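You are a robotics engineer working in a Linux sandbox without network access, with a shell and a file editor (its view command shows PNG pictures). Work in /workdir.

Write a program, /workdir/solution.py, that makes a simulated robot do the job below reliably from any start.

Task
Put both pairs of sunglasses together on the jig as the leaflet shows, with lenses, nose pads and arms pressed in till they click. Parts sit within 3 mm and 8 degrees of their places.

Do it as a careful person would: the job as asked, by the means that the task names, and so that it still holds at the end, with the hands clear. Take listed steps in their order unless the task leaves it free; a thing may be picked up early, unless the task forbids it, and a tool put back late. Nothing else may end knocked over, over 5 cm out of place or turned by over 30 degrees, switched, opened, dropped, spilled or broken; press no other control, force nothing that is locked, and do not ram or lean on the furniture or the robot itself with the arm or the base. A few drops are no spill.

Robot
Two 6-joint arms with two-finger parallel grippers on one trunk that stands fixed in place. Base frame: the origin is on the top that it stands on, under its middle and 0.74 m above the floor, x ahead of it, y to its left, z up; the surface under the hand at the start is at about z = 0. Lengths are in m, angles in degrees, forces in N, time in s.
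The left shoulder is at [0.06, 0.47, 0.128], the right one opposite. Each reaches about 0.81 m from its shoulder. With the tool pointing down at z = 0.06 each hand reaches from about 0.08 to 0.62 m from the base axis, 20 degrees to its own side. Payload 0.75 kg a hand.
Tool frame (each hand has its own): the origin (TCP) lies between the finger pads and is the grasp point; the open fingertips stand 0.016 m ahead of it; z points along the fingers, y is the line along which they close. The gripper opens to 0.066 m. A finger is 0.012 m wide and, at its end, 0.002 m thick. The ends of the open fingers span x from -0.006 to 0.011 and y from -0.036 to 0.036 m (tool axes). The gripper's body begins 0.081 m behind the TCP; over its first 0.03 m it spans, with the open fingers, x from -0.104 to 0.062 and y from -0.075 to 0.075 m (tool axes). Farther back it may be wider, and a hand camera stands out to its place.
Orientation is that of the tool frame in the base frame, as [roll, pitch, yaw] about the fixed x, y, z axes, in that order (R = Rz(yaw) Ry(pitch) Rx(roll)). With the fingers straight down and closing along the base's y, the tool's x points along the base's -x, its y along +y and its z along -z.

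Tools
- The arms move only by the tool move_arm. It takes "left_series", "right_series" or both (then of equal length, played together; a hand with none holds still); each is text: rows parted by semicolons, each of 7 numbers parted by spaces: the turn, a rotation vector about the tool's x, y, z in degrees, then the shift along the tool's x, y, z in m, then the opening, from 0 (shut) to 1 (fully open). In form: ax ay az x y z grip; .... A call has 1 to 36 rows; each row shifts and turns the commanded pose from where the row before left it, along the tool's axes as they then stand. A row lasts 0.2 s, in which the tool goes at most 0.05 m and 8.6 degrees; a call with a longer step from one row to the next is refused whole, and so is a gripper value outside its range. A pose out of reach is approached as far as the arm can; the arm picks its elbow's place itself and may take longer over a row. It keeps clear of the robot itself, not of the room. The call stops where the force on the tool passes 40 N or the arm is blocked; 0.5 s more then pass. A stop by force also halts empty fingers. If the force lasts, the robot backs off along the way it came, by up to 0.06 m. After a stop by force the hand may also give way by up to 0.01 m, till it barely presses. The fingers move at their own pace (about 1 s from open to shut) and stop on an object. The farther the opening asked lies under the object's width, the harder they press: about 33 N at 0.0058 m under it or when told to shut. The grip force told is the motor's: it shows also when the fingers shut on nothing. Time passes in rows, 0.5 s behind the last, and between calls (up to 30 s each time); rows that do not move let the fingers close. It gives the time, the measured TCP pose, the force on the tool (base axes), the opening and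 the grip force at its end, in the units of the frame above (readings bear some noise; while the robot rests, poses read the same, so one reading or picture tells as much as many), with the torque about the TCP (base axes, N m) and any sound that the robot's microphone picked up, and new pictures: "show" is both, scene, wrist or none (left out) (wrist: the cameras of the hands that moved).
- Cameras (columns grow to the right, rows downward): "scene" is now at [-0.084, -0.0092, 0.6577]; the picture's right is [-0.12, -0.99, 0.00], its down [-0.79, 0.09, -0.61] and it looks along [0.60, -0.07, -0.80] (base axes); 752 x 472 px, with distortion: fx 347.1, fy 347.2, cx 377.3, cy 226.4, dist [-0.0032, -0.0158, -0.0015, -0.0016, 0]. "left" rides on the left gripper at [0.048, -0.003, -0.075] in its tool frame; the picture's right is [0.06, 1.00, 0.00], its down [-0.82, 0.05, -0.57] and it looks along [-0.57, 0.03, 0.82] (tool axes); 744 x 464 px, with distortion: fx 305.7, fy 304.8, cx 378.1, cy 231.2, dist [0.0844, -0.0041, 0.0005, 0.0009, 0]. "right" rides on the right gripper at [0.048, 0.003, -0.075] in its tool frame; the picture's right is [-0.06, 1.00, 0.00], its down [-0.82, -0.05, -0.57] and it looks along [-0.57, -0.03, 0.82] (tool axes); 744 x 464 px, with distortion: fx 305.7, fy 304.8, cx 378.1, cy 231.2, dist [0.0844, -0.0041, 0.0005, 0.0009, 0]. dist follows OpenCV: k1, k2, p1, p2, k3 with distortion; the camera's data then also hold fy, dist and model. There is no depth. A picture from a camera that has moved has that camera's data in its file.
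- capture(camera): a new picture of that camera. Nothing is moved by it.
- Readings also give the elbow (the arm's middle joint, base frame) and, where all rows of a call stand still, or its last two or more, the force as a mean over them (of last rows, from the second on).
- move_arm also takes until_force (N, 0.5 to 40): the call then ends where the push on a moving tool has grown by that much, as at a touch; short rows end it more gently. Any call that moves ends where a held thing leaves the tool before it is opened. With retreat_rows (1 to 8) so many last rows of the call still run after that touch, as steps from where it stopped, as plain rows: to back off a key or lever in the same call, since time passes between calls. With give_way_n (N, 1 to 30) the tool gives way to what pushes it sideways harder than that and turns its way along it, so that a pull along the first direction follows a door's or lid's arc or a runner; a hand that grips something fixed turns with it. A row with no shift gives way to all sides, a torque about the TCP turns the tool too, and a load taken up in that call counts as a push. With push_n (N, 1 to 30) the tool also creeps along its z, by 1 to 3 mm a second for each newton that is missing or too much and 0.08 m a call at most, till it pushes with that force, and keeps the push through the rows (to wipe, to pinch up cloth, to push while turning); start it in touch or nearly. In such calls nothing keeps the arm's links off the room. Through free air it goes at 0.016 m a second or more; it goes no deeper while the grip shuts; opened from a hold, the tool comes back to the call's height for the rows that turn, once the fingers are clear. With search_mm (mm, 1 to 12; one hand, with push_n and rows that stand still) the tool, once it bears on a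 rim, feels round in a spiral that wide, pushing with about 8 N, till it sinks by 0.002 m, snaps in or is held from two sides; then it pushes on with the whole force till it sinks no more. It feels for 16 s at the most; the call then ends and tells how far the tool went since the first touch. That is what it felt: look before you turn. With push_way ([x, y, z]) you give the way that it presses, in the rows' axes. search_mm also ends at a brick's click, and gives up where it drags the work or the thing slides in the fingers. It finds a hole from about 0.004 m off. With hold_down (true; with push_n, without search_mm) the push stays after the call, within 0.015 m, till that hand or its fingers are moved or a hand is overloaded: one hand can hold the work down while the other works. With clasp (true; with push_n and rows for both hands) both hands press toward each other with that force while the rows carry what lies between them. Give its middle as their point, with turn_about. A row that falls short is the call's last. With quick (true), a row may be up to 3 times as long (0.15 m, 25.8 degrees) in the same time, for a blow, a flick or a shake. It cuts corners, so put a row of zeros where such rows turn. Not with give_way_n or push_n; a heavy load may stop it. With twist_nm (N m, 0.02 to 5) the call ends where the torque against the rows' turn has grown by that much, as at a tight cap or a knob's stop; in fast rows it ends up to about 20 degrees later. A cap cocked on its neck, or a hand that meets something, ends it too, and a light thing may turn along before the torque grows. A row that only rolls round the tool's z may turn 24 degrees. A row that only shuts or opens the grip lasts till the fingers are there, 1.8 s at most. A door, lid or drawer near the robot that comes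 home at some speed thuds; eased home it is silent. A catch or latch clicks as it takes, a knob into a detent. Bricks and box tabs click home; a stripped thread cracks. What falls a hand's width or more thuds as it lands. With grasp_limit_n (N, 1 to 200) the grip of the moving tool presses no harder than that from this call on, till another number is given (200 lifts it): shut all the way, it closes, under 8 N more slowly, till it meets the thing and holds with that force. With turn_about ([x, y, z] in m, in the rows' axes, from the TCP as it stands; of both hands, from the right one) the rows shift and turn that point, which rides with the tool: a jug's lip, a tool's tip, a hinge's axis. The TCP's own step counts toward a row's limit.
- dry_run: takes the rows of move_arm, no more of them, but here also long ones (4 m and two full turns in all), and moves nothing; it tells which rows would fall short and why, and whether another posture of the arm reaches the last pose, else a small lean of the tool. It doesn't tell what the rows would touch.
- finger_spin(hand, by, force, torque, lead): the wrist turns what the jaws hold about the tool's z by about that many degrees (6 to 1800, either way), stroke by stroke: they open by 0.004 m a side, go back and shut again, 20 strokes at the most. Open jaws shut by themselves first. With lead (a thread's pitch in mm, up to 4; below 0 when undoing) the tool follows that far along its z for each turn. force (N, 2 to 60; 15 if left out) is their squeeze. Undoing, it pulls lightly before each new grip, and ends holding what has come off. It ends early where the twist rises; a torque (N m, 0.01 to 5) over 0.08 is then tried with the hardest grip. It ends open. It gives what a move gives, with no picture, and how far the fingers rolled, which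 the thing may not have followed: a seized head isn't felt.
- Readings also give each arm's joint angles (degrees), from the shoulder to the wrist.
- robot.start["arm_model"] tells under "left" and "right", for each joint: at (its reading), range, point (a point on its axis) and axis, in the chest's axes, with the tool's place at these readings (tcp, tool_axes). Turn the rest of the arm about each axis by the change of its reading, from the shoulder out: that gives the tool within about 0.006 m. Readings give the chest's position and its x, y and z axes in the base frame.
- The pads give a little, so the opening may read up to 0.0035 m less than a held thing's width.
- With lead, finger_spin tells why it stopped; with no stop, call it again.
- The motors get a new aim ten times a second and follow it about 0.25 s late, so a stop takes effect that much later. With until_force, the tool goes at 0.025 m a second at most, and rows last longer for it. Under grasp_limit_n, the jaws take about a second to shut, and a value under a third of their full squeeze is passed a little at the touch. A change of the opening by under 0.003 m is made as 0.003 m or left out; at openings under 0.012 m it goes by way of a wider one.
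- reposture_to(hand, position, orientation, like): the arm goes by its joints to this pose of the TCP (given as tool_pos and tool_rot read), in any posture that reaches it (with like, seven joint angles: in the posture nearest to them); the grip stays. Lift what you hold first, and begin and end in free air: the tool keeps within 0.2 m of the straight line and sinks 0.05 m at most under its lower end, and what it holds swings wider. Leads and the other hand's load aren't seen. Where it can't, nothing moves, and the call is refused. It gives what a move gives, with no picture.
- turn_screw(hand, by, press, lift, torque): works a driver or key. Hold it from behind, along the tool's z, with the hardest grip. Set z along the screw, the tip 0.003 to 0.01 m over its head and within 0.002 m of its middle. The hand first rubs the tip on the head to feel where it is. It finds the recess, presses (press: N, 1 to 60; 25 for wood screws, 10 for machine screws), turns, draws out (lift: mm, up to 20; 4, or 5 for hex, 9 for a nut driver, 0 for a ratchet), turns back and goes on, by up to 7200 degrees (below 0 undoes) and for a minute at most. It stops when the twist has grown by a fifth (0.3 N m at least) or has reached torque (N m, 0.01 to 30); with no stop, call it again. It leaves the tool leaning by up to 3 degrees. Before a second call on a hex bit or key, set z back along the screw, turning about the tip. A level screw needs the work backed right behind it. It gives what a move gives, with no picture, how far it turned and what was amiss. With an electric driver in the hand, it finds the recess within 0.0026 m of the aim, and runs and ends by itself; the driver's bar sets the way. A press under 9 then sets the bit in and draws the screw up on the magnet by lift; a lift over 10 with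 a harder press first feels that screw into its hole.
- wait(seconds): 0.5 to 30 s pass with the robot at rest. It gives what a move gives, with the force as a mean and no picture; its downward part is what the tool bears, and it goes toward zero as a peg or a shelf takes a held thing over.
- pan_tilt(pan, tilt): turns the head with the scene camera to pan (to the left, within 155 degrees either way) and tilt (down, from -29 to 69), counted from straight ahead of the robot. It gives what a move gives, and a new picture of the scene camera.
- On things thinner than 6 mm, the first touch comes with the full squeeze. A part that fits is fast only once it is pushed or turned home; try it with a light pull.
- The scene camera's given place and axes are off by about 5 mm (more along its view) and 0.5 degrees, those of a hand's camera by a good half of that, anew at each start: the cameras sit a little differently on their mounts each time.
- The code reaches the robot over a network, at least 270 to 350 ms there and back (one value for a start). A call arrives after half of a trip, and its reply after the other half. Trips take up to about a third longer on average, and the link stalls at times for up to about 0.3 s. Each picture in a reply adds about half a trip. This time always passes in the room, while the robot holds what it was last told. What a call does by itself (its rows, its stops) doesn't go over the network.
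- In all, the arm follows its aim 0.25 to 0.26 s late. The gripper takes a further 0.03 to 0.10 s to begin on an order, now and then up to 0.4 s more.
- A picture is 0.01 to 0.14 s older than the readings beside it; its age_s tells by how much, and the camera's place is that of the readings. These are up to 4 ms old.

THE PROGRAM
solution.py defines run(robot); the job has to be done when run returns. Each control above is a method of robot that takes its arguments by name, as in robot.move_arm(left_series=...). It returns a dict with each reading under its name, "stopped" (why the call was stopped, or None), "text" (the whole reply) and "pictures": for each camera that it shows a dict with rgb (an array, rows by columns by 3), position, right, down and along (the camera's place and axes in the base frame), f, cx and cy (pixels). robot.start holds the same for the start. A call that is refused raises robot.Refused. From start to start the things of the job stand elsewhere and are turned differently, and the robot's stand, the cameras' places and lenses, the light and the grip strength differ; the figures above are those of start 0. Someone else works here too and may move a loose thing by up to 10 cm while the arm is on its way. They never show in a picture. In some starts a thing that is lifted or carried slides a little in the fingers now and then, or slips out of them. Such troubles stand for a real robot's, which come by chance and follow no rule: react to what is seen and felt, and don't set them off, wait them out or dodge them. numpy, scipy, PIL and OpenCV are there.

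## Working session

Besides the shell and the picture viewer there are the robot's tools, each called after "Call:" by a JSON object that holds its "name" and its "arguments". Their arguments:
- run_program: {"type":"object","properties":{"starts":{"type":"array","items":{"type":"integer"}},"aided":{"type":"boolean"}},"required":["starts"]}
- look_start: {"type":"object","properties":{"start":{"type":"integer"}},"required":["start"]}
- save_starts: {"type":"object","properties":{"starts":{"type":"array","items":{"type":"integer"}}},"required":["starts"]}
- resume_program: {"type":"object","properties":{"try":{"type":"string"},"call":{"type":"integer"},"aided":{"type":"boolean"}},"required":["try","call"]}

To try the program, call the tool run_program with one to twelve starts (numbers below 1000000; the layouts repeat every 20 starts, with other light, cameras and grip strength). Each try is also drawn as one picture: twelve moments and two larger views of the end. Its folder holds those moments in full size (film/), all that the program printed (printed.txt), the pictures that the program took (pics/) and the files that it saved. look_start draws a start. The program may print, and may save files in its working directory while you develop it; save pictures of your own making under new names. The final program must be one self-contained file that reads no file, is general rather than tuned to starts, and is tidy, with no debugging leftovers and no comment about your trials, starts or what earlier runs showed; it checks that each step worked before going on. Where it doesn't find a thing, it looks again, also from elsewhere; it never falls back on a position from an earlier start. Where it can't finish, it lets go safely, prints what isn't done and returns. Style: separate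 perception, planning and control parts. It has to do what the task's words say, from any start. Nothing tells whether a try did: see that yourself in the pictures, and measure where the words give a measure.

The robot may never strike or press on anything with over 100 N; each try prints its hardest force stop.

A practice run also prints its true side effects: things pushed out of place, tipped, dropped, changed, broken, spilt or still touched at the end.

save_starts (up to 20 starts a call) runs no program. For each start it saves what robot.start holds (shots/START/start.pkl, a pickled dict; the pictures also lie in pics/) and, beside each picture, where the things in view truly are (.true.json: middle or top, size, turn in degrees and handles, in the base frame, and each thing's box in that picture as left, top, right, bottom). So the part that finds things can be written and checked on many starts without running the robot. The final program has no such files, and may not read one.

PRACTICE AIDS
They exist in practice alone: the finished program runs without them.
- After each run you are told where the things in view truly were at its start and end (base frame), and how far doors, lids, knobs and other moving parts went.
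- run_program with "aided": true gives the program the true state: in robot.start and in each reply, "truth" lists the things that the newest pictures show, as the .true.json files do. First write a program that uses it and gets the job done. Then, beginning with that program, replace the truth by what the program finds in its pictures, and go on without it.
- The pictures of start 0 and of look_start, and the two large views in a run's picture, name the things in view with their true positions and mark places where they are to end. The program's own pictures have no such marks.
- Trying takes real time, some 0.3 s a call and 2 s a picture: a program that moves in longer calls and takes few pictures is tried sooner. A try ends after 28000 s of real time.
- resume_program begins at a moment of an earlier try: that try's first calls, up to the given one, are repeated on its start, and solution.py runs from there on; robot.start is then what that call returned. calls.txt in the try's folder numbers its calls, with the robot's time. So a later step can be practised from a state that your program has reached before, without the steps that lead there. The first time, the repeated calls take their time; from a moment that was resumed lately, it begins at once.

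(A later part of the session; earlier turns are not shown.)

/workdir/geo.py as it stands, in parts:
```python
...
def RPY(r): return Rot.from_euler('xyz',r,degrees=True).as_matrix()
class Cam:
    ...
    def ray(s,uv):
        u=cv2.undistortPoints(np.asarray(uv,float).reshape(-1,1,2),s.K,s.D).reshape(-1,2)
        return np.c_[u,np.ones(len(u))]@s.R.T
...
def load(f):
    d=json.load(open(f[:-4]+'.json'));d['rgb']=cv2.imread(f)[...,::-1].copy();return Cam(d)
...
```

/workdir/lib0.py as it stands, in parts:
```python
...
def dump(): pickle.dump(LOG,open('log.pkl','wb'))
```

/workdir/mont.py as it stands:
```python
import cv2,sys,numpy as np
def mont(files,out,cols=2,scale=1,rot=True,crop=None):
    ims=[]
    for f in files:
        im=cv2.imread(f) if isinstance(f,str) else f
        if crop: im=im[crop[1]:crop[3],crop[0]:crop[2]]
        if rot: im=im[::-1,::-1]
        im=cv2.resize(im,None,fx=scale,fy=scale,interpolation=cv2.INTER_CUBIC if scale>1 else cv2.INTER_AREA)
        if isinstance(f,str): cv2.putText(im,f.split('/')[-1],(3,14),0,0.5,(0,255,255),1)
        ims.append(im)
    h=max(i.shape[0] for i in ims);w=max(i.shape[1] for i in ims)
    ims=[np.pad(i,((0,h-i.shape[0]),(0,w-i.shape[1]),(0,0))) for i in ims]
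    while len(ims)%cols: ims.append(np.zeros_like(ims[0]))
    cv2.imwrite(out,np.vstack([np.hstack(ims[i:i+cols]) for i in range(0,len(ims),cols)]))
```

View /workdir/pics/a.png

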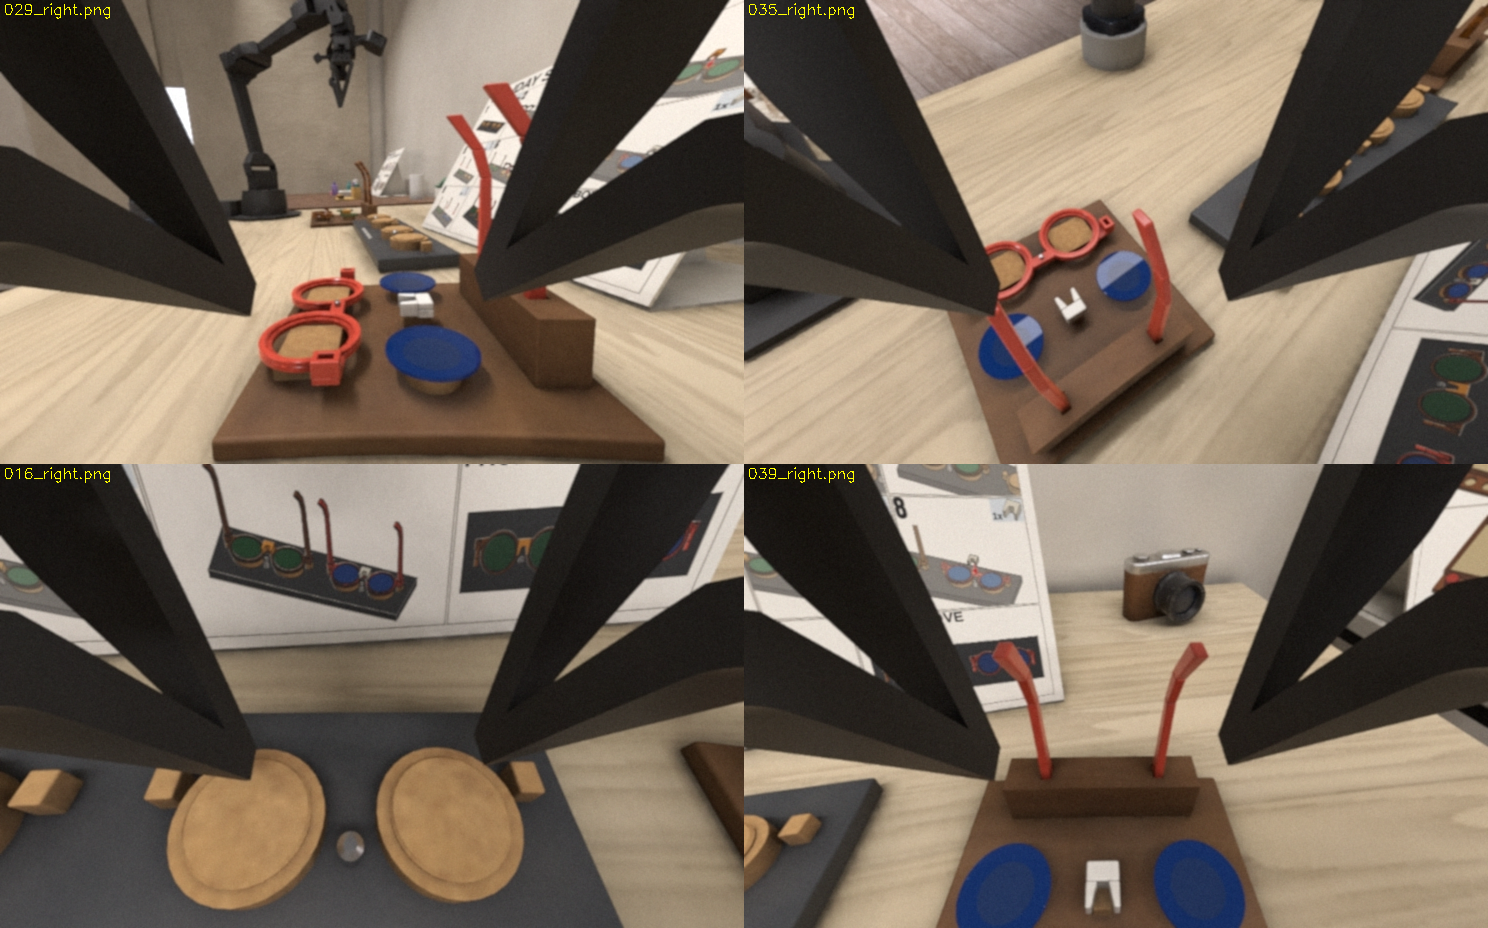

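View /workdir/pics/b.png

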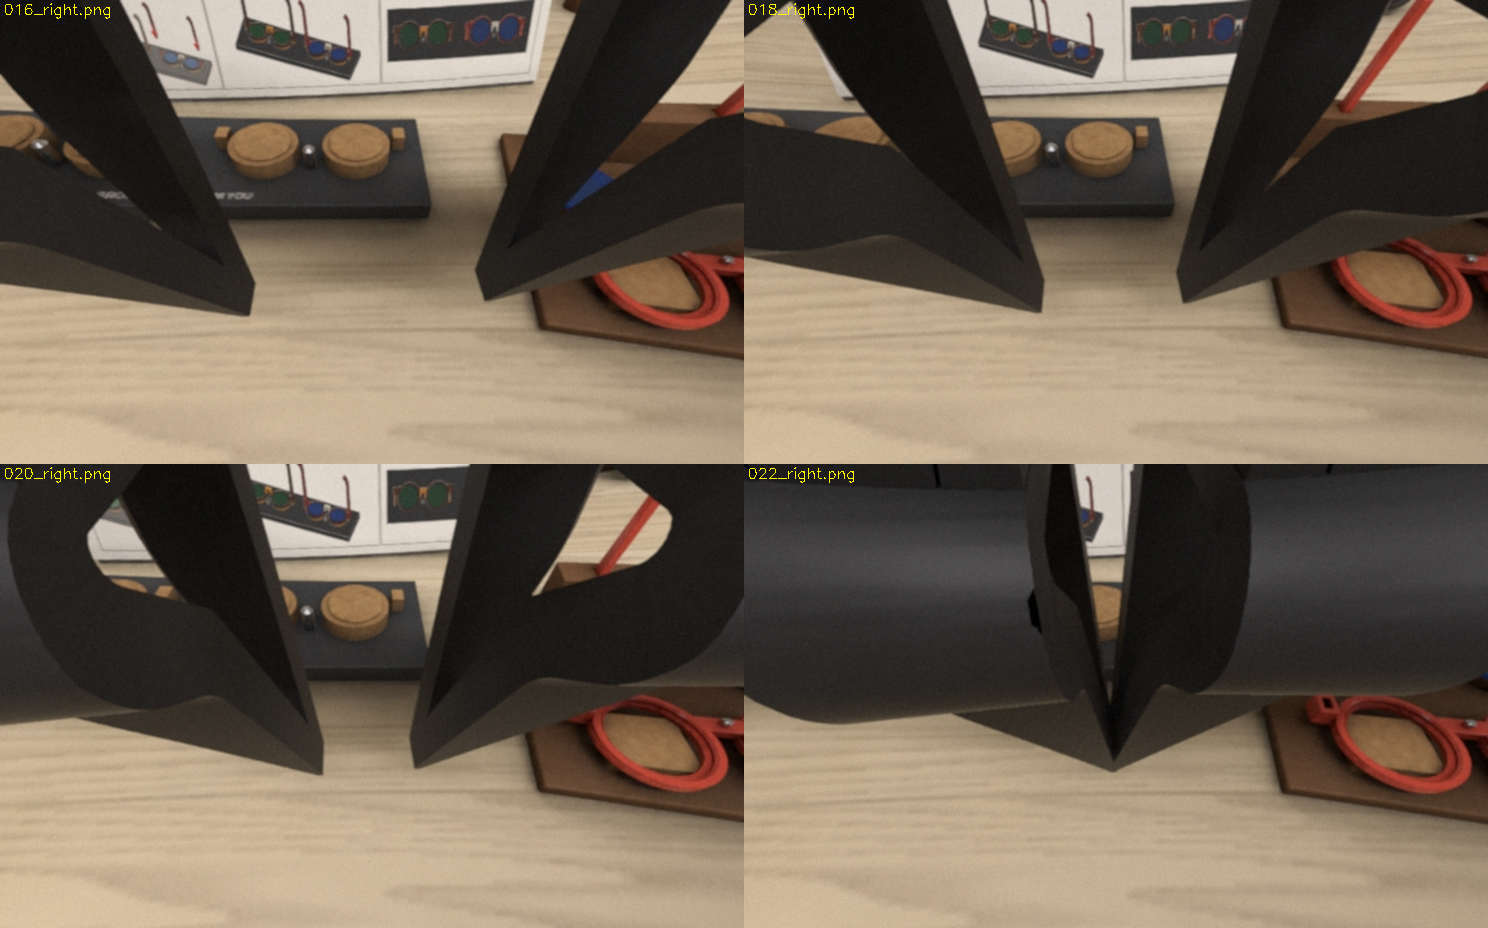

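```bash
cd /workdir && python -c "
import cv2,numpy as np,pickle
from geo import *
ims=[]
for n in ['016','020']:
    im=cv2.imread('runs/005_start0/pics/%s_right.png'%n)[::-1,::-1]
    im=(255*(im/255.)**0.5).astype(np.uint8)
    ims.append(cv2.resize(im[130:330,150:600],None,fx=3,fy=3,interpolation=cv2.INTER_CUBIC))
cv2.imwrite('pics/a.png',np.vstack(ims))
L=pickle.load(open('runs/005_start0/log.pkl','rb'))
for i,o in enumerate(L[:24]): print(i,o['left_width'],o['right_width'],list(o.get('pictures',{})))
print(L[3]['text'])
"; cat runs/005_start0/calls.txt | head -24 | cut -c1-150
```

```text
0 0.066 0.066 []
1 0.066 0.066 []
2 0.066 0.066 []
3 0.066 0.066 ['left']
4 0.053 0.066 ['left']
5 0.04 0.066 ['left']
6 0.026 0.066 ['left']
7 0.013 0.066 ['left']
8 0.0 0.066 ['left']
9 0.066 0.066 []
10 0.066 0.066 []
11 0.066 0.066 ['right']
12 0.066 0.053 ['right']
13 0.066 0.04 ['right']
14 0.066 0.026 ['right']
15 0.066 0.013 ['right']
16 0.066 0.0 ['right']
17 0.066 0.0658 []
18 0.066 0.0658 []
19 0.066 0.0658 []
20 0.066 0.0658 ['right']
21 0.066 0.0658 ['right']
22 0.066 0.0658 ['right']
23 0.066 0.0658 ['right']
time_s: 8.0
left_tool_pos: [0.2211, 0.0791, 0.1033]
left_tool_rot: [-179.8, 0.4, 179.9]
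left_contact_force: [0.3, -1.1, 2.8]
left_mean force: [-0.12, -1.04, 2.26]
left_moment: [0.13, 0.02, -0.04]
left_width: 0.066
left_grip_force: 0.1
left_joint angles: [67.7, 15.6, 0.0, 93.4, -0.3, 70.7, 67.7]
left_elbow: [0.112, 0.3421, 0.401]
right_tool_pos: [0.2024, -0.1209, 0.1988]
right_tool_rot: [-179.9, -0.1, -180.0]
right_contact_force: [3.2, 6.4, 1.5]
right_mean force: [2.83, 6.24, 1.49]
right_moment: [-0.07, 0.06, 0.03]
right_width: 0.066
right_grip_force: 0.0
right_joint angles: [67.8, 3.7, 0.0, 91.1, 0.0, 85.4, 67.7]
right_elbow: [0.0901, -0.3969, 0.4239]
left joints allow a turn about the tool's z of: [240.0, -100.0]
chest position: [0.0, 0.0, 0.1281]
chest axes: [[1.0, 0.0, 0.0], [0.0, 1.0, 0.0], [0.0, 0.0, 1.0]]
head pan, tilt: [-6.9, 52.7]
1 2.5 s move_arm
2 4.4 s move_arm
3 6.0 s move_arm
4 8.0 s move_arm
5 10.6 s move_arm
6 13.0 s move_arm
7 15.8 s move_arm
8 18.2 s move_arm
9 20.6 s move_arm
10 23.2 s move_arm
11 24.8 s move_arm
12 26.8 s move_arm
13 29.2 s move_arm
14 31.6 s move_arm
15 34.0 s move_arm
16 36.3 s move_arm
17 38.7 s move_arm
18 41.3 s move_arm
19 43.6 s move_arm
20 45.6 s move_arm
21 46.8 s move_arm
22 48.2 s move_arm
23 49.6 s move_arm
24 51.0 s move_arm
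```

View /workdir/pics/a.png

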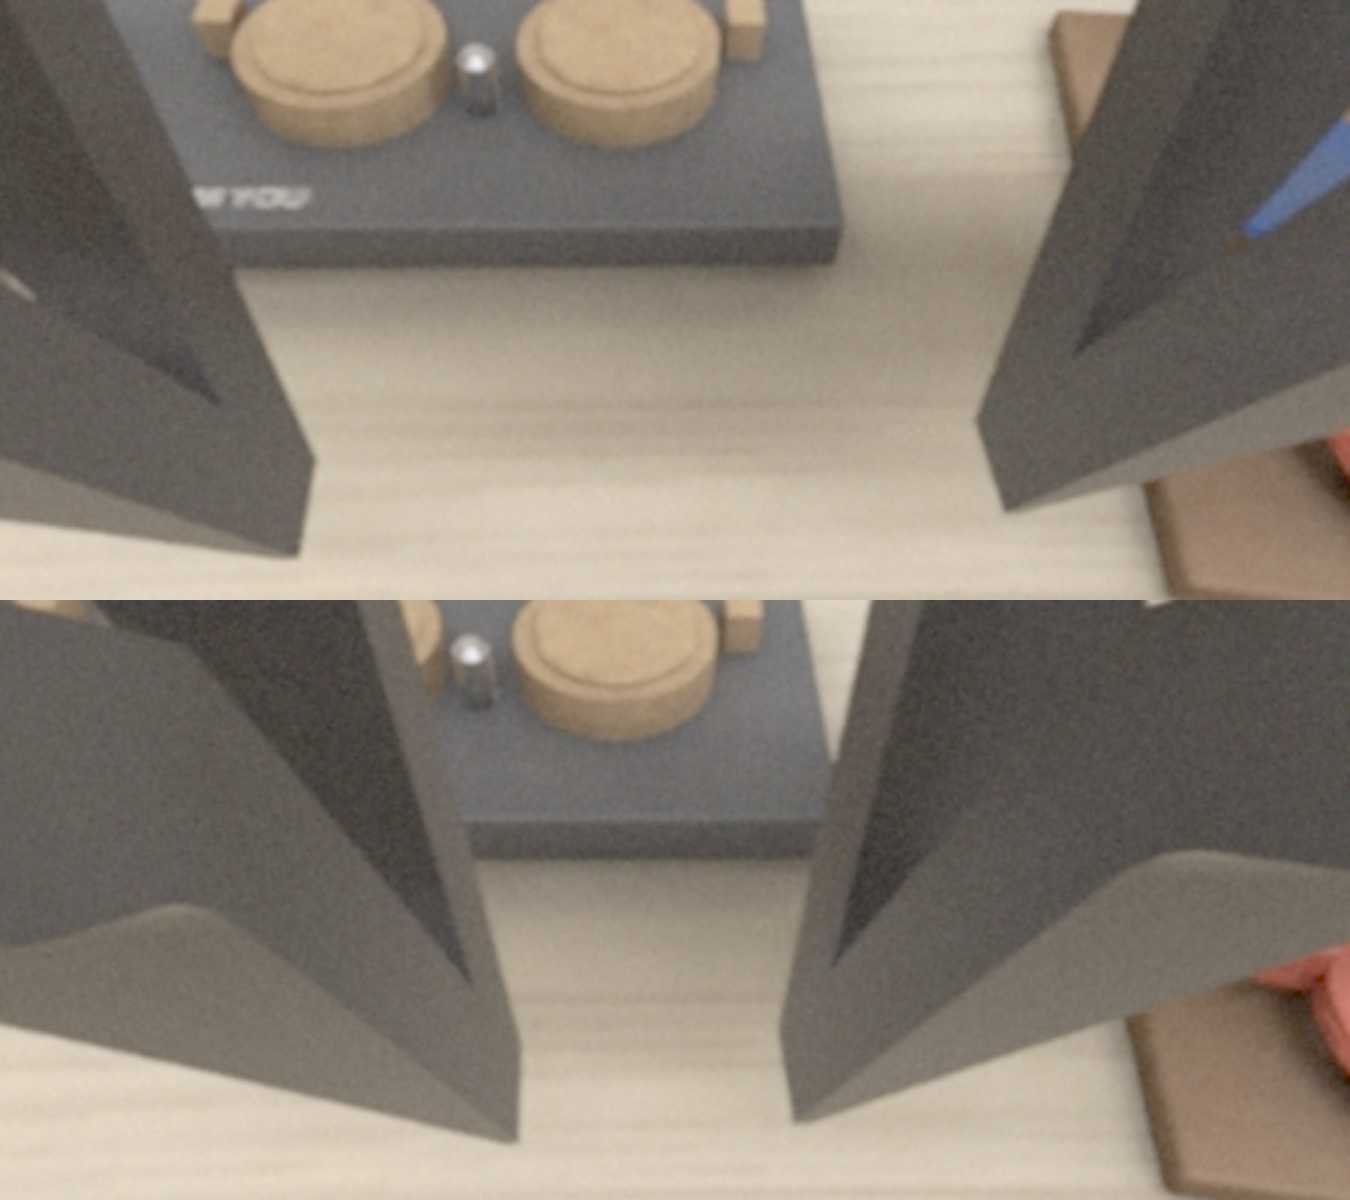

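```bash
cd /workdir && cat > fing.py <<'EOF'
from geo import *
from scipy.optimize import least_squares
from mont import mont
def toolcam(side,o,pic):
    c=Cam(pic);R=RPY(o[side+'_tool_rot']);c.R=R.T@c.R;c.p=R.T@(c.p-o[side+'_tool_pos'])*1000;return c
data=[]
L=pickle.load(open('runs/005_start0/log.pkl','rb'))
for i in [3,4,5,6,7,11,12,13,14,15]:
    o=L[i];side=list(o['pictures'])[0];data.append((('0',side),o[side+'_width']*1000,toolcam(side,o,o['pictures'][side])))
for k in range(1,20):
    o=pickle.load(open(f'shots/{k}/start.pkl','rb'))
    for side in ('left','right'): data.append(((str(k),side),o[side+'_width']*1000,toolcam(side,o,o['pictures'][side])))
if __name__=='__main__':
  for key,w,c in data[::3]: print(key,w,c.p,c.R[:,2],c.R[:,0],c.K[0,0],c.K[1,1],c.K[:2,2],c.D[:2],c.rgb.shape)
  # hand-read corners for the right hand, start 0
  pts={5:[(315,458),(298,557),(977,420),(1005,513)],8:[(522,1040-600),(517,1142-600),(780,1025-600),(795,1124-600)]}
  rays={}
  for k,P in pts.items():
    uv=[743,463]-((np.array(P)+.5)/3-.5+[150,130]);rays[k]=data[k][2].ray(uv)
  c=data[5][2]
  for j in range(4):
    s=1 if j<2 else -1
    def f(x):
        return np.concatenate([np.cross(x+[0,s*data[k][1]/2,0]-c.p,rays[k][j]) for k in pts])
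    print(least_squares(f,[0,0,15.]).x)
EOF
python fing.py
```

```text
Traceback (most recent call last):
  File "/workdir/fing.py", line 14, in <module>
    for key,w,c in data[::3]: print(key,w,c.p,c.R[:,2],c.R[:,0],c.K[0,0],c.K[1,1],c.K[:2,2],c.D[:2],c.rgb.shape)
                                                                                                    ^^^^^^^^^^^
AttributeError: 'NoneType' object has no attribute 'shape'
```

```bash
cd /workdir && python -c "
import pickle
o=pickle.load(open('shots/1/start.pkl','rb'));print(o['pictures']['left'].keys(), o['pictures']['left'].get('path'))
L=pickle.load(open('runs/005_start0/log.pkl','rb'));print(L[3]['pictures']['left'].keys());print({k:v for k,v in L[3]['pictures']['left'].items() if k!='rgb'})
"; ls -la runs/005_start0/ shots/1 shots/1/pics; cat runs/005_start0/pics/005_left.json
```

```text
dict_keys(['position', 'right', 'down', 'along', 'f', 'cx', 'cy', 'fy', 'dist', 'model', 'age_s', 'rgb']) None
dict_keys(['position', 'right', 'down', 'along', 'f', 'cx', 'cy', 'fy', 'dist', 'model', 'age_s'])
{'position': array([0.1728, 0.0759, 0.1776]), 'right': array([-0.0594,  0.9982, -0.0027]), 'down': array([0.8122, 0.0499, 0.5812]), 'along': array([ 0.5803,  0.0324, -0.8137]), 'f': 305.7, 'cx': 378.1, 'cy': 231.2, 'fy': 304.8, 'dist': array([ 0.0844, -0.0041,  0.0005,  0.0009,  0.    ]), 'model': 'radial', 'age_s': 0.042}
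runs/005_start0/:
total 1660
drwxr-xr-x  4 agent agent    4096 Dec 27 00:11 .
drwxr-xr-x 12 agent agent    4096 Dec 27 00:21 ..
-rw-r--r--  1 agent agent    2333 Jan  1  1970 calls.txt
drwxr-xr-x  2 agent agent    4096 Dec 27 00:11 film
-rw-r--r--  1 agent agent 1382636 Jan  1  1970 film.png
-rw-r--r--  1 agent agent  281644 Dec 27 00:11 log.pkl
drwxr-xr-x  2 agent agent   12288 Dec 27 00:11 pics
-rw-r--r--  1 agent agent       0 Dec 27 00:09 printed.txt
-rw-r--r--  1 agent agent    2702 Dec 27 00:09 solution.py

shots/1:
total 3080
drwxr-xr-x  3 agent agent    4096 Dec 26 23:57 .
drwxr-xr-x 22 agent agent    4096 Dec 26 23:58 ..
drwxr-xr-x  2 agent agent    4096 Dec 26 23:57 pics
-rw-r--r--  1 agent agent 3141148 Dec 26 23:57 start.pkl

shots/1/pics:
total 1532
drwxr-xr-x 2 agent agent   4096 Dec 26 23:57 .
drwxr-xr-x 3 agent agent   4096 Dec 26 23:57 ..
-rw-r--r-- 1 agent agent    274 Jan  1  1970 000_left.json
-rw-r--r-- 1 agent agent 502868 Jan  1  1970 000_left.png
-rw-r--r-- 1 agent agent   2429 Jan  1  1970 000_left.true.json
-rw-r--r-- 1 agent agent    278 Jan  1  1970 000_right.json
-rw-r--r-- 1 agent agent 431219 Jan  1  1970 000_right.png
-rw-r--r-- 1 agent agent   2322 Jan  1  1970 000_right.true.json
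-rw-r--r-- 1 agent agent    280 Jan  1  1970 000_scene.json
-rw-r--r-- 1 agent agent 596236 Jan  1  1970 000_scene.png
-rw-r--r-- 1 agent agent   2699 Jan  1  1970 000_scene.true.json
{"position": [0.1728, 0.0759, 0.1776], "right": [-0.0594, 0.9982, -0.0027], "down": [0.8122, 0.0499, 0.5812], "along": [0.5803, 0.0324, -0.8137], "f": 305.7, "cx": 378.1, "cy": 231.2, "fy": 304.8, "dist": [0.0844, -0.0041, 0.0005, 0.0009, 0], "model": "radial", "age_s": 0.042}
```

```bash
cd /workdir && python - <<'EOF'
s=open('fing.py').read()
s=s.replace("for i in [3,4,5,6,7,11,12,13,14,15]:","for i,n in zip([3,4,5,6,7,11,12,13,14,15],[5,6,7,9,10,16,17,18,20,21]):")
s=s.replace("side=list(o['pictures'])[0];","side=list(o['pictures'])[0];o['pictures'][side]=dict(o['pictures'][side],rgb=cv2.imread('runs/005_start0/pics/%03d_%s.png'%(n,side))[...,::-1].copy());")
open('fing.py','w').write(s)
EOF
python fing.py
```

```text
('0', 'left') 66.0 [ 47.7745  -3.5448 -74.6234] [-0.5746  0.0362  0.8177] [ 0.0612  0.9981 -0.0012] 305.7 304.8 [378.1 231.2] [ 0.0844 -0.0041] (464, 744, 3)
('0', 'left') 26.0 [ 47.5725  -3.4455 -74.9224] [-0.5741  0.0351  0.818 ] [ 0.0602  0.9982 -0.0006] 305.7 304.8 [378.1 231.2] [ 0.0844 -0.0041] (464, 744, 3)
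('0', 'right') 53.0 [ 47.9752   2.4517 -75.3099] [-0.5736 -0.033   0.8185] [-0.0588  0.9983 -0.001 ] 305.7 304.8 [378.1 231.2] [ 0.0844 -0.0041] (464, 744, 3)
('0', 'right') 13.0 [ 48.1437   2.2897 -75.4032] [-0.5736 -0.0329  0.8185] [-0.0582  0.9983 -0.0006] 305.7 304.8 [378.1 231.2] [ 0.0844 -0.0041] (464, 744, 3)
('2', 'left') 66.0 [ 47.4065  -3.6826 -74.6135] [-0.574   0.0349  0.8181] [ 0.0594  0.9982 -0.0009] 305.7 304.8 [378.1 231.2] [ 0.0844 -0.0041] (464, 744, 3)
('3', 'right') 66.0 [ 47.2976   3.4067 -75.3189] [-0.5739 -0.0328  0.8183] [-0.0596  0.9982 -0.0018] 305.7 304.8 [378.1 231.2] [ 0.0844 -0.0041] (464, 744, 3)
('5', 'left') 66.0 [ 47.4386  -3.581  -74.7305] [-0.5733  0.0343  0.8186] [0.0601 0.9982 0.0003] 305.7 304.8 [378.1 231.2] [ 0.0844 -0.0041] (464, 744, 3)
('6', 'right') 66.0 [ 47.9473   3.0744 -75.5208] [-0.574  -0.0342  0.8181] [-0.0597  0.9982 -0.0001] 305.7 304.8 [378.1 231.2] [ 0.0844 -0.0041] (464, 744, 3)
('8', 'left') 65.9 [ 47.1022  -3.248  -74.7754] [-0.5734  0.0339  0.8186] [0.0593 0.9982 0.0001] 305.7 304.8 [378.1 231.2] [ 0.0844 -0.0041] (464, 744, 3)
('9', 'right') 65.9 [ 48.0379   3.1606 -75.2209] [-0.5729 -0.0356  0.8189] [-0.0602  0.9982  0.0013] 305.7 304.8 [378.1 231.2] [ 0.0844 -0.0041] (464, 744, 3)
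('11', 'left') 66.0 [ 47.9177  -1.9    -74.8202] [-0.5733  0.0316  0.8188] [0.0581 0.9983 0.0022] 305.7 304.8 [378.1 231.2] [ 0.0844 -0.0041] (464, 744, 3)
('12', 'right') 66.10000000000001 [ 46.9717   2.5914 -75.2558] [-0.5731 -0.034   0.8188] [-0.0601  0.9982 -0.0006] 305.7 304.8 [378.1 231.2] [ 0.0844 -0.0041] (464, 744, 3)
('14', 'left') 66.10000000000001 [ 47.0681  -2.9577 -74.9463] [-0.5738  0.0355  0.8182] [ 0.0602  0.9982 -0.0011] 305.7 304.8 [378.1 231.2] [ 0.0844 -0.0041] (464, 744, 3)
('15', 'right') 66.0 [ 47.0752   3.1797 -75.2704] [-0.5747 -0.034   0.8177] [-0.0589  0.9983  0.0002] 305.7 304.8 [378.1 231.2] [ 0.0844 -0.0041] (464, 744, 3)
('17', 'left') 66.0 [ 47.6131  -2.1591 -74.8408] [-0.5752  0.0341  0.8173] [0.0596 0.9982 0.0003] 305.7 304.8 [378.1 231.2] [ 0.0844 -0.0041] (464, 744, 3)
('18', 'right') 66.0 [ 47.6696   3.7227 -75.5561] [-0.574  -0.0336  0.8181] [-0.0599  0.9982 -0.0011] 305.7 304.8 [378.1 231.2] [ 0.0844 -0.0041] (464, 744, 3)
[ 5.9412 -0.5782  7.432 ]
[15.5827 -0.1764  8.768 ]
[ 5.4544 -0.5468  7.9257]
[15.5084 -0.5172  8.1996]
```

```bash
cd /workdir && cat > t.py <<'EOF'
from fing import *
ims=[]
for key,w,c in data[10:]:
    if key[1]=='right':
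        im=c.rgb[::-1,::-1][240:340,220:520,::-1].copy();cv2.putText(im,key[0],(130,20),0,.6,(0,0,255),2);ims.append(im)
a=np.max([c.rgb for k,w,c in data[10:] if k[1]=='right'],0)[::-1,::-1][240:340,220:520,::-1]
mont(ims+[a],'pics/a.png',cols=4,rot=False)
EOF
python t.py
```

```text
(no output)
```

View /workdir/pics/a.png

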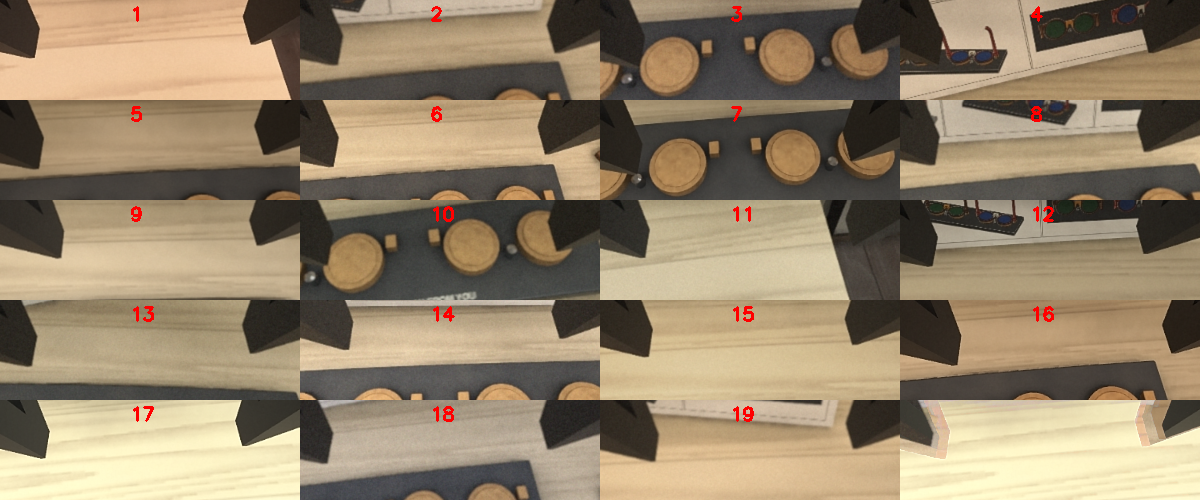

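```bash
cd /workdir && cat > fing2.py <<'EOF'
from fing import *
# p: A(3) B(3) da(x,y per -z) db(x,y per -z) B2(dy)
p0=np.array([1.5,0,16, 11.5,0,16, -.33,.0, .3,.3])
def pts(p,w):
    P=[];T=[];N=[]
    for s in (1,-1):
        S=np.array([1,s,1.]);A=p[:3]+[0,w/2,0];B=p[3:6]+[0,w/2,0]
        da=np.r_[p[6:8],-1];db=np.r_[p[8:10],-1]
        for a,d,ts,sg in ((A,da,np.linspace(1.5,40,14),1),(A,B-A,np.linspace(.15,.85,8),-1),(B,db,np.linspace(1.5,28,14),-1)):
            for t in ts: P.append((a+t*d)*S);T.append(d*S*sg*s)
    return np.array(P),np.array(T)
def uvn(c,x,P,T):
    R=c.R@Rot.from_rotvec(x[:3],degrees=True).as_matrix();u=c.pc((P-c.p-x[3:])@R);t=c.pc((P+T*.01-c.p-x[3:])@R)-u;t/=np.linalg.norm(t,axis=1)[:,None]
    return u,np.c_[t[:,1],-t[:,0]]
keys=sorted({d[0] for d in data});X={k:np.zeros(6) for k in keys}
for k,w,c in data: c.g=cv2.GaussianBlur(c.rgb.astype(np.float32).mean(2),(0,0),.8);c.lg=np.log(cv2.GaussianBlur(c.g,(0,0),1.5)+10)
def samp(im,u): return cv2.remap(im,u[...,0].astype(np.float32),u[...,1].astype(np.float32),cv2.INTER_LINEAR,borderMode=cv2.BORDER_REPLICATE)
def match(c,x,p,w,L):
    P,T=pts(p,w);u,n=uvn(c,x,P,T);t=np.arange(-L-1,L+1.1,.25);pr=samp(c.g,u[:,None]+t[None,:,None]*n[:,None])
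    g=(pr[:,4:]-pr[:,:-4])*SG;t=t[2:-2];k=(g/(pr[:,2:-2]*0+1)*np.exp(-.5*(t/L)**2))[:,1:-1].argmax(1)+1;r=np.arange(len(u));a,b,d=g[r,k-1],g[r,k],g[r,k+1]
    off=t[k]+np.clip(.125*(a-d)/np.minimum(a-2*b+d,-1e-6),-.3,.3)
    return u+off[:,None]*n,n,np.clip((b-3)/15,0,1)*(u[:,1]<460)*(u[:,0]>3)*(u[:,0]<740)
k,w,c=data[5];P,T=pts(p0,w);u,n=uvn(c,np.zeros(6),P,T)
SG=1 if n[0,0]*(372-u[0,0])>0 else -1
def acquire(c,p,w):
    P,T=pts(p,w);best=(-9,)
    for dz in (-9,-6,-3,0,3,6,9):
        for dx in np.arange(-12,12,1.):
            for dy in np.arange(-9,9,1.):
                x=np.r_[0,0,0,dx,dy,dz];u,n=uvn(c,x,P,T);v=np.clip(SG*(samp(c.lg,(u+3*n)[None])-samp(c.lg,(u-3*n)[None])),-1,.6).mean()
                if v>best[0]: best=(v,x)
    return best
p=p0.copy()
for k,w,c in data:
    if w>60: v,X[k]=acquire(c,p,w)
from scipy.sparse import lil_matrix
for L in (10,8,6,4,3,2,2):
    ms=[match(c,X[k],p,w,L) for k,w,c in data]
    def f(z):
        pp=z[:10];out=[]
        for (k,w,c),(u,n,wt) in zip(data,ms):
            x=z[10+6*keys.index(k):][:6];P,T=pts(pp,w);out.append(((uvn(c,x,P,T)[0]-u)*n).sum(1)*wt)
        return np.concatenate(out+[(z[10:].reshape(-1,6)/[.4,.4,.4,3,3,3]).ravel()*.25])
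    S=lil_matrix((72*len(data)+6*len(keys),10+6*len(keys)))
    for i,(k,w,c) in enumerate(data): S[72*i:72*i+72,:10]=1;j=10+6*keys.index(k);S[72*i:72*i+72,j:j+6]=1
    for j in range(6*len(keys)): S[72*len(data)+j,10+j]=1
    z=np.r_[p,np.concatenate([X[k] for k in keys])]
    from scipy.optimize._numdiff import approx_derivative
    for it in range(3):
        r=f(z);Jm=approx_derivative(f,z,sparsity=S,abs_step=1e-4,method='2-point').toarray();W=1/(1+(r/(L/5))**2);W[72*len(data):]=1
        z=z-np.linalg.solve(Jm.T@(Jm*W[:,None])+1e-4*np.eye(len(z)),Jm.T@(W*r))
    p=z[:10];X={k:z[10+6*i:][:6] for i,k in enumerate(keys)};print(L,p,np.median(np.abs(r)))
for i,(k,w,c) in enumerate(data): print(k,w,X[k].round(2),np.percentile(np.abs(r[72*i:72*i+72]),[50,90]).round(2))
A=np.array(list(X.values()));print(A.mean(0),A.std(0))
pickle.dump((p,X),open('fing.pkl','wb'))
EOF
time python fing2.py
```

```text
10 [-0.9074  0.0418 15.7533  9.0489 -0.0285 15.4906 -0.2734  0.0426  0.2036  0.4722] 0.3187268884682132
8 [-1.0999 -0.2119 15.0366  8.8794  0.1105 15.8725 -0.3486  0.092   0.1915  0.4744] 0.16664549432097966
6 [-1.0779 -0.2296 14.9929  8.8653  0.1306 15.9183 -0.3639  0.1017  0.1941  0.465 ] 0.15877939895038118
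4 [-1.0661 -0.2172 15.0495  8.8809  0.1308 15.9589 -0.3653  0.1025  0.1975  0.452 ] 0.15433185191714854
3 [-1.0632 -0.205  15.1169  8.9293  0.1047 15.8984 -0.3645  0.1019  0.1955  0.4577] 0.14723727794920627
2 [-1.0335 -0.2132 15.1045  8.9401  0.1132 15.9476 -0.3654  0.1023  0.1988  0.4449] 0.14192475159058632
2 [-1.0236 -0.2148 15.1093  8.9395  0.1191 15.9564 -0.3659  0.1025  0.1964  0.4536] 0.14042249886698616
('0', 'left') 66.0 [-0.31  0.22  0.   -2.23 -0.46  1.81] [0.17 0.48]
('0', 'left') 53.0 [-0.31  0.22  0.   -2.23 -0.46  1.81] [0.23 0.66]
('0', 'left') 40.0 [-0.31  0.22  0.   -2.23 -0.46  1.81] [0.45 0.81]
('0', 'left') 26.0 [-0.31  0.22  0.   -2.23 -0.46  1.81] [0.23 1.07]
('0', 'left') 13.0 [-0.31  0.22  0.   -2.23 -0.46  1.81] [0.13 0.63]
('0', 'right') 66.0 [-0.04 -0.64  0.26 -6.89  1.41  7.35] [0.13 0.31]
('0', 'right') 53.0 [-0.04 -0.64  0.26 -6.89  1.41  7.35] [0.14 0.29]
('0', 'right') 40.0 [-0.04 -0.64  0.26 -6.89  1.41  7.35] [0.16 0.48]
('0', 'right') 26.0 [-0.04 -0.64  0.26 -6.89  1.41  7.35] [0.2  0.65]
('0', 'right') 13.0 [-0.04 -0.64  0.26 -6.89  1.41  7.35] [0.35 1.06]
('1', 'left') 66.0 [-0.14  0.4   0.1  -4.75 -1.75  2.19] [0.14 0.35]
('1', 'right') 66.0 [ 0.23 -0.05  0.36  0.09 -0.32  2.77] [0.08 0.24]
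('2', 'left') 66.0 [-0.08  0.35 -0.1  -0.33  0.26  1.39] [0.14 0.27]
('2', 'right') 66.0 [ 0.25  0.22 -0.13 -2.07  0.6   1.8 ] [0.16 0.36]
('3', 'left') 66.0 [ 0.04  0.45  0.05  1.03 -0.78 -1.6 ] [0.15 0.32]
('3', 'right') 66.0 [-0.06 -0.2   0.12 -2.52  1.03  3.92] [0.14 0.47]
('4', 'left') 66.0 [ 0.11  0.72  0.21 -3.72  0.38  4.84] [0.16 0.34]
('4', 'right') 66.0 [-0.14 -0.03 -0.06 -0.42 -1.03 -0.41] [0.12 0.4 ]
('5', 'left') 66.0 [ 0.04  1.92 -1.1  -1.19 -1.08 -4.19] [0.06 0.5 ]
('5', 'right') 66.0 [-0.12 -0.22  0.22 -4.    2.36  4.48] [0.14 0.36]
('6', 'left') 66.0 [-0.3   0.42 -0.05 -0.87 -1.24  0.17] [0.13 0.32]
('6', 'right') 66.0 [-0.03 -0.17 -0.04 -1.1  -1.86 -0.23] [0.13 0.27]
('7', 'left') 66.10000000000001 [ 0.05  0.39  0.28 -0.28  1.03  1.  ] [0.15 0.29]
('7', 'right') 66.10000000000001 [-0.15 -0.16  0.11 -2.87  0.06 -1.13] [0.12 0.32]
('8', 'left') 65.9 [-0.08  0.21 -0.16  0.2   1.69 -3.02] [0.12 0.37]
('8', 'right') 65.9 [ 0.09 -0.44  0.16 -0.11 -0.36 -1.04] [0.16 0.37]
('9', 'left') 65.9 [ 0.02  0.42 -0.26 -0.06  2.02 -1.46] [0.13 0.29]
('9', 'right') 65.9 [ 0.41 -0.2   0.43  2.62  4.7  -5.84] [0.14 0.27]
('10', 'left') 65.9 [-0.06  0.34 -0.08  1.29 -3.21 -2.26] [0.16 0.34]
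('10', 'right') 65.9 [ 0.28 -0.33  0.14 -3.12 -0.72  6.52] [0.12 0.35]
('11', 'left') 66.0 [-0.13  0.37 -0.13 -3.61  0.02  0.37] [0.15 0.35]
('11', 'right') 66.0 [ -1.17  -1.17   2.15  10.     0.15 -11.06] [0.24 1.63]
('12', 'left') 66.10000000000001 [ 0.3   0.36 -0.28  3.98 -1.31  1.62] [0.15 0.37]
('12', 'right') 66.10000000000001 [ 0.05 -0.21 -0.02 -0.06 -1.71 -0.88] [0.12 0.35]
('13', 'left') 66.10000000000001 [ 0.45  0.58 -0.1   0.01  0.27 -1.61] [0.15 0.33]
('13', 'right') 66.10000000000001 [ 0.22  0.03 -0.07 -1.52 -1.16  2.26] [0.15 0.3 ]
('14', 'left') 66.10000000000001 [0.01 0.26 0.01 0.32 1.98 0.97] [0.11 0.27]
('14', 'right') 66.10000000000001 [-0.2  -0.26 -0.15  3.8   3.56  2.38] [0.13 0.38]
('15', 'left') 66.0 [-0.06  0.22 -0.01  0.27  2.46  0.01] [0.14 0.3 ]
('15', 'right') 66.0 [ 0.08 -0.41  0.17  3.23  2.13 -1.98] [0.13 0.29]
('16', 'left') 66.0 [-0.25  0.63 -0.21  4.22  1.45 -1.1 ] [0.12 0.23]
('16', 'right') 66.0 [-0.07 -0.14 -0.15 -1.07  6.27  0.94] [0.13 0.34]
('17', 'left') 66.0 [ 0.23  0.23 -0.04 -0.83 -0.71  0.69] [0.14 0.25]
('17', 'right') 66.0 [-0.23 -0.47  0.12  4.93  0.23 -5.26] [0.13 0.32]
('18', 'left') 66.0 [-0.12  0.27  0.18  2.3   0.23 -1.29] [0.09 0.26]
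('18', 'right') 66.0 [ 0.07 -0.07  0.21 -1.41 -3.32  4.07] [0.12 0.26]
('19', 'left') 66.0 [-0.42 -0.15 -0.1   3.8   2.31 -2.44] [0.12 0.28]
('19', 'right') 66.0 [-0.06 -0.13  0.29  2.94  3.63 -4.76] [0.15 0.32]
[-0.0322  0.0889  0.0584 -0.      0.4804  0.    ] [0.264  0.4801 0.415  3.0717 1.9811 3.4343]
real	0m22.265s
user	0m24.231s
sys	0m0.260s
```

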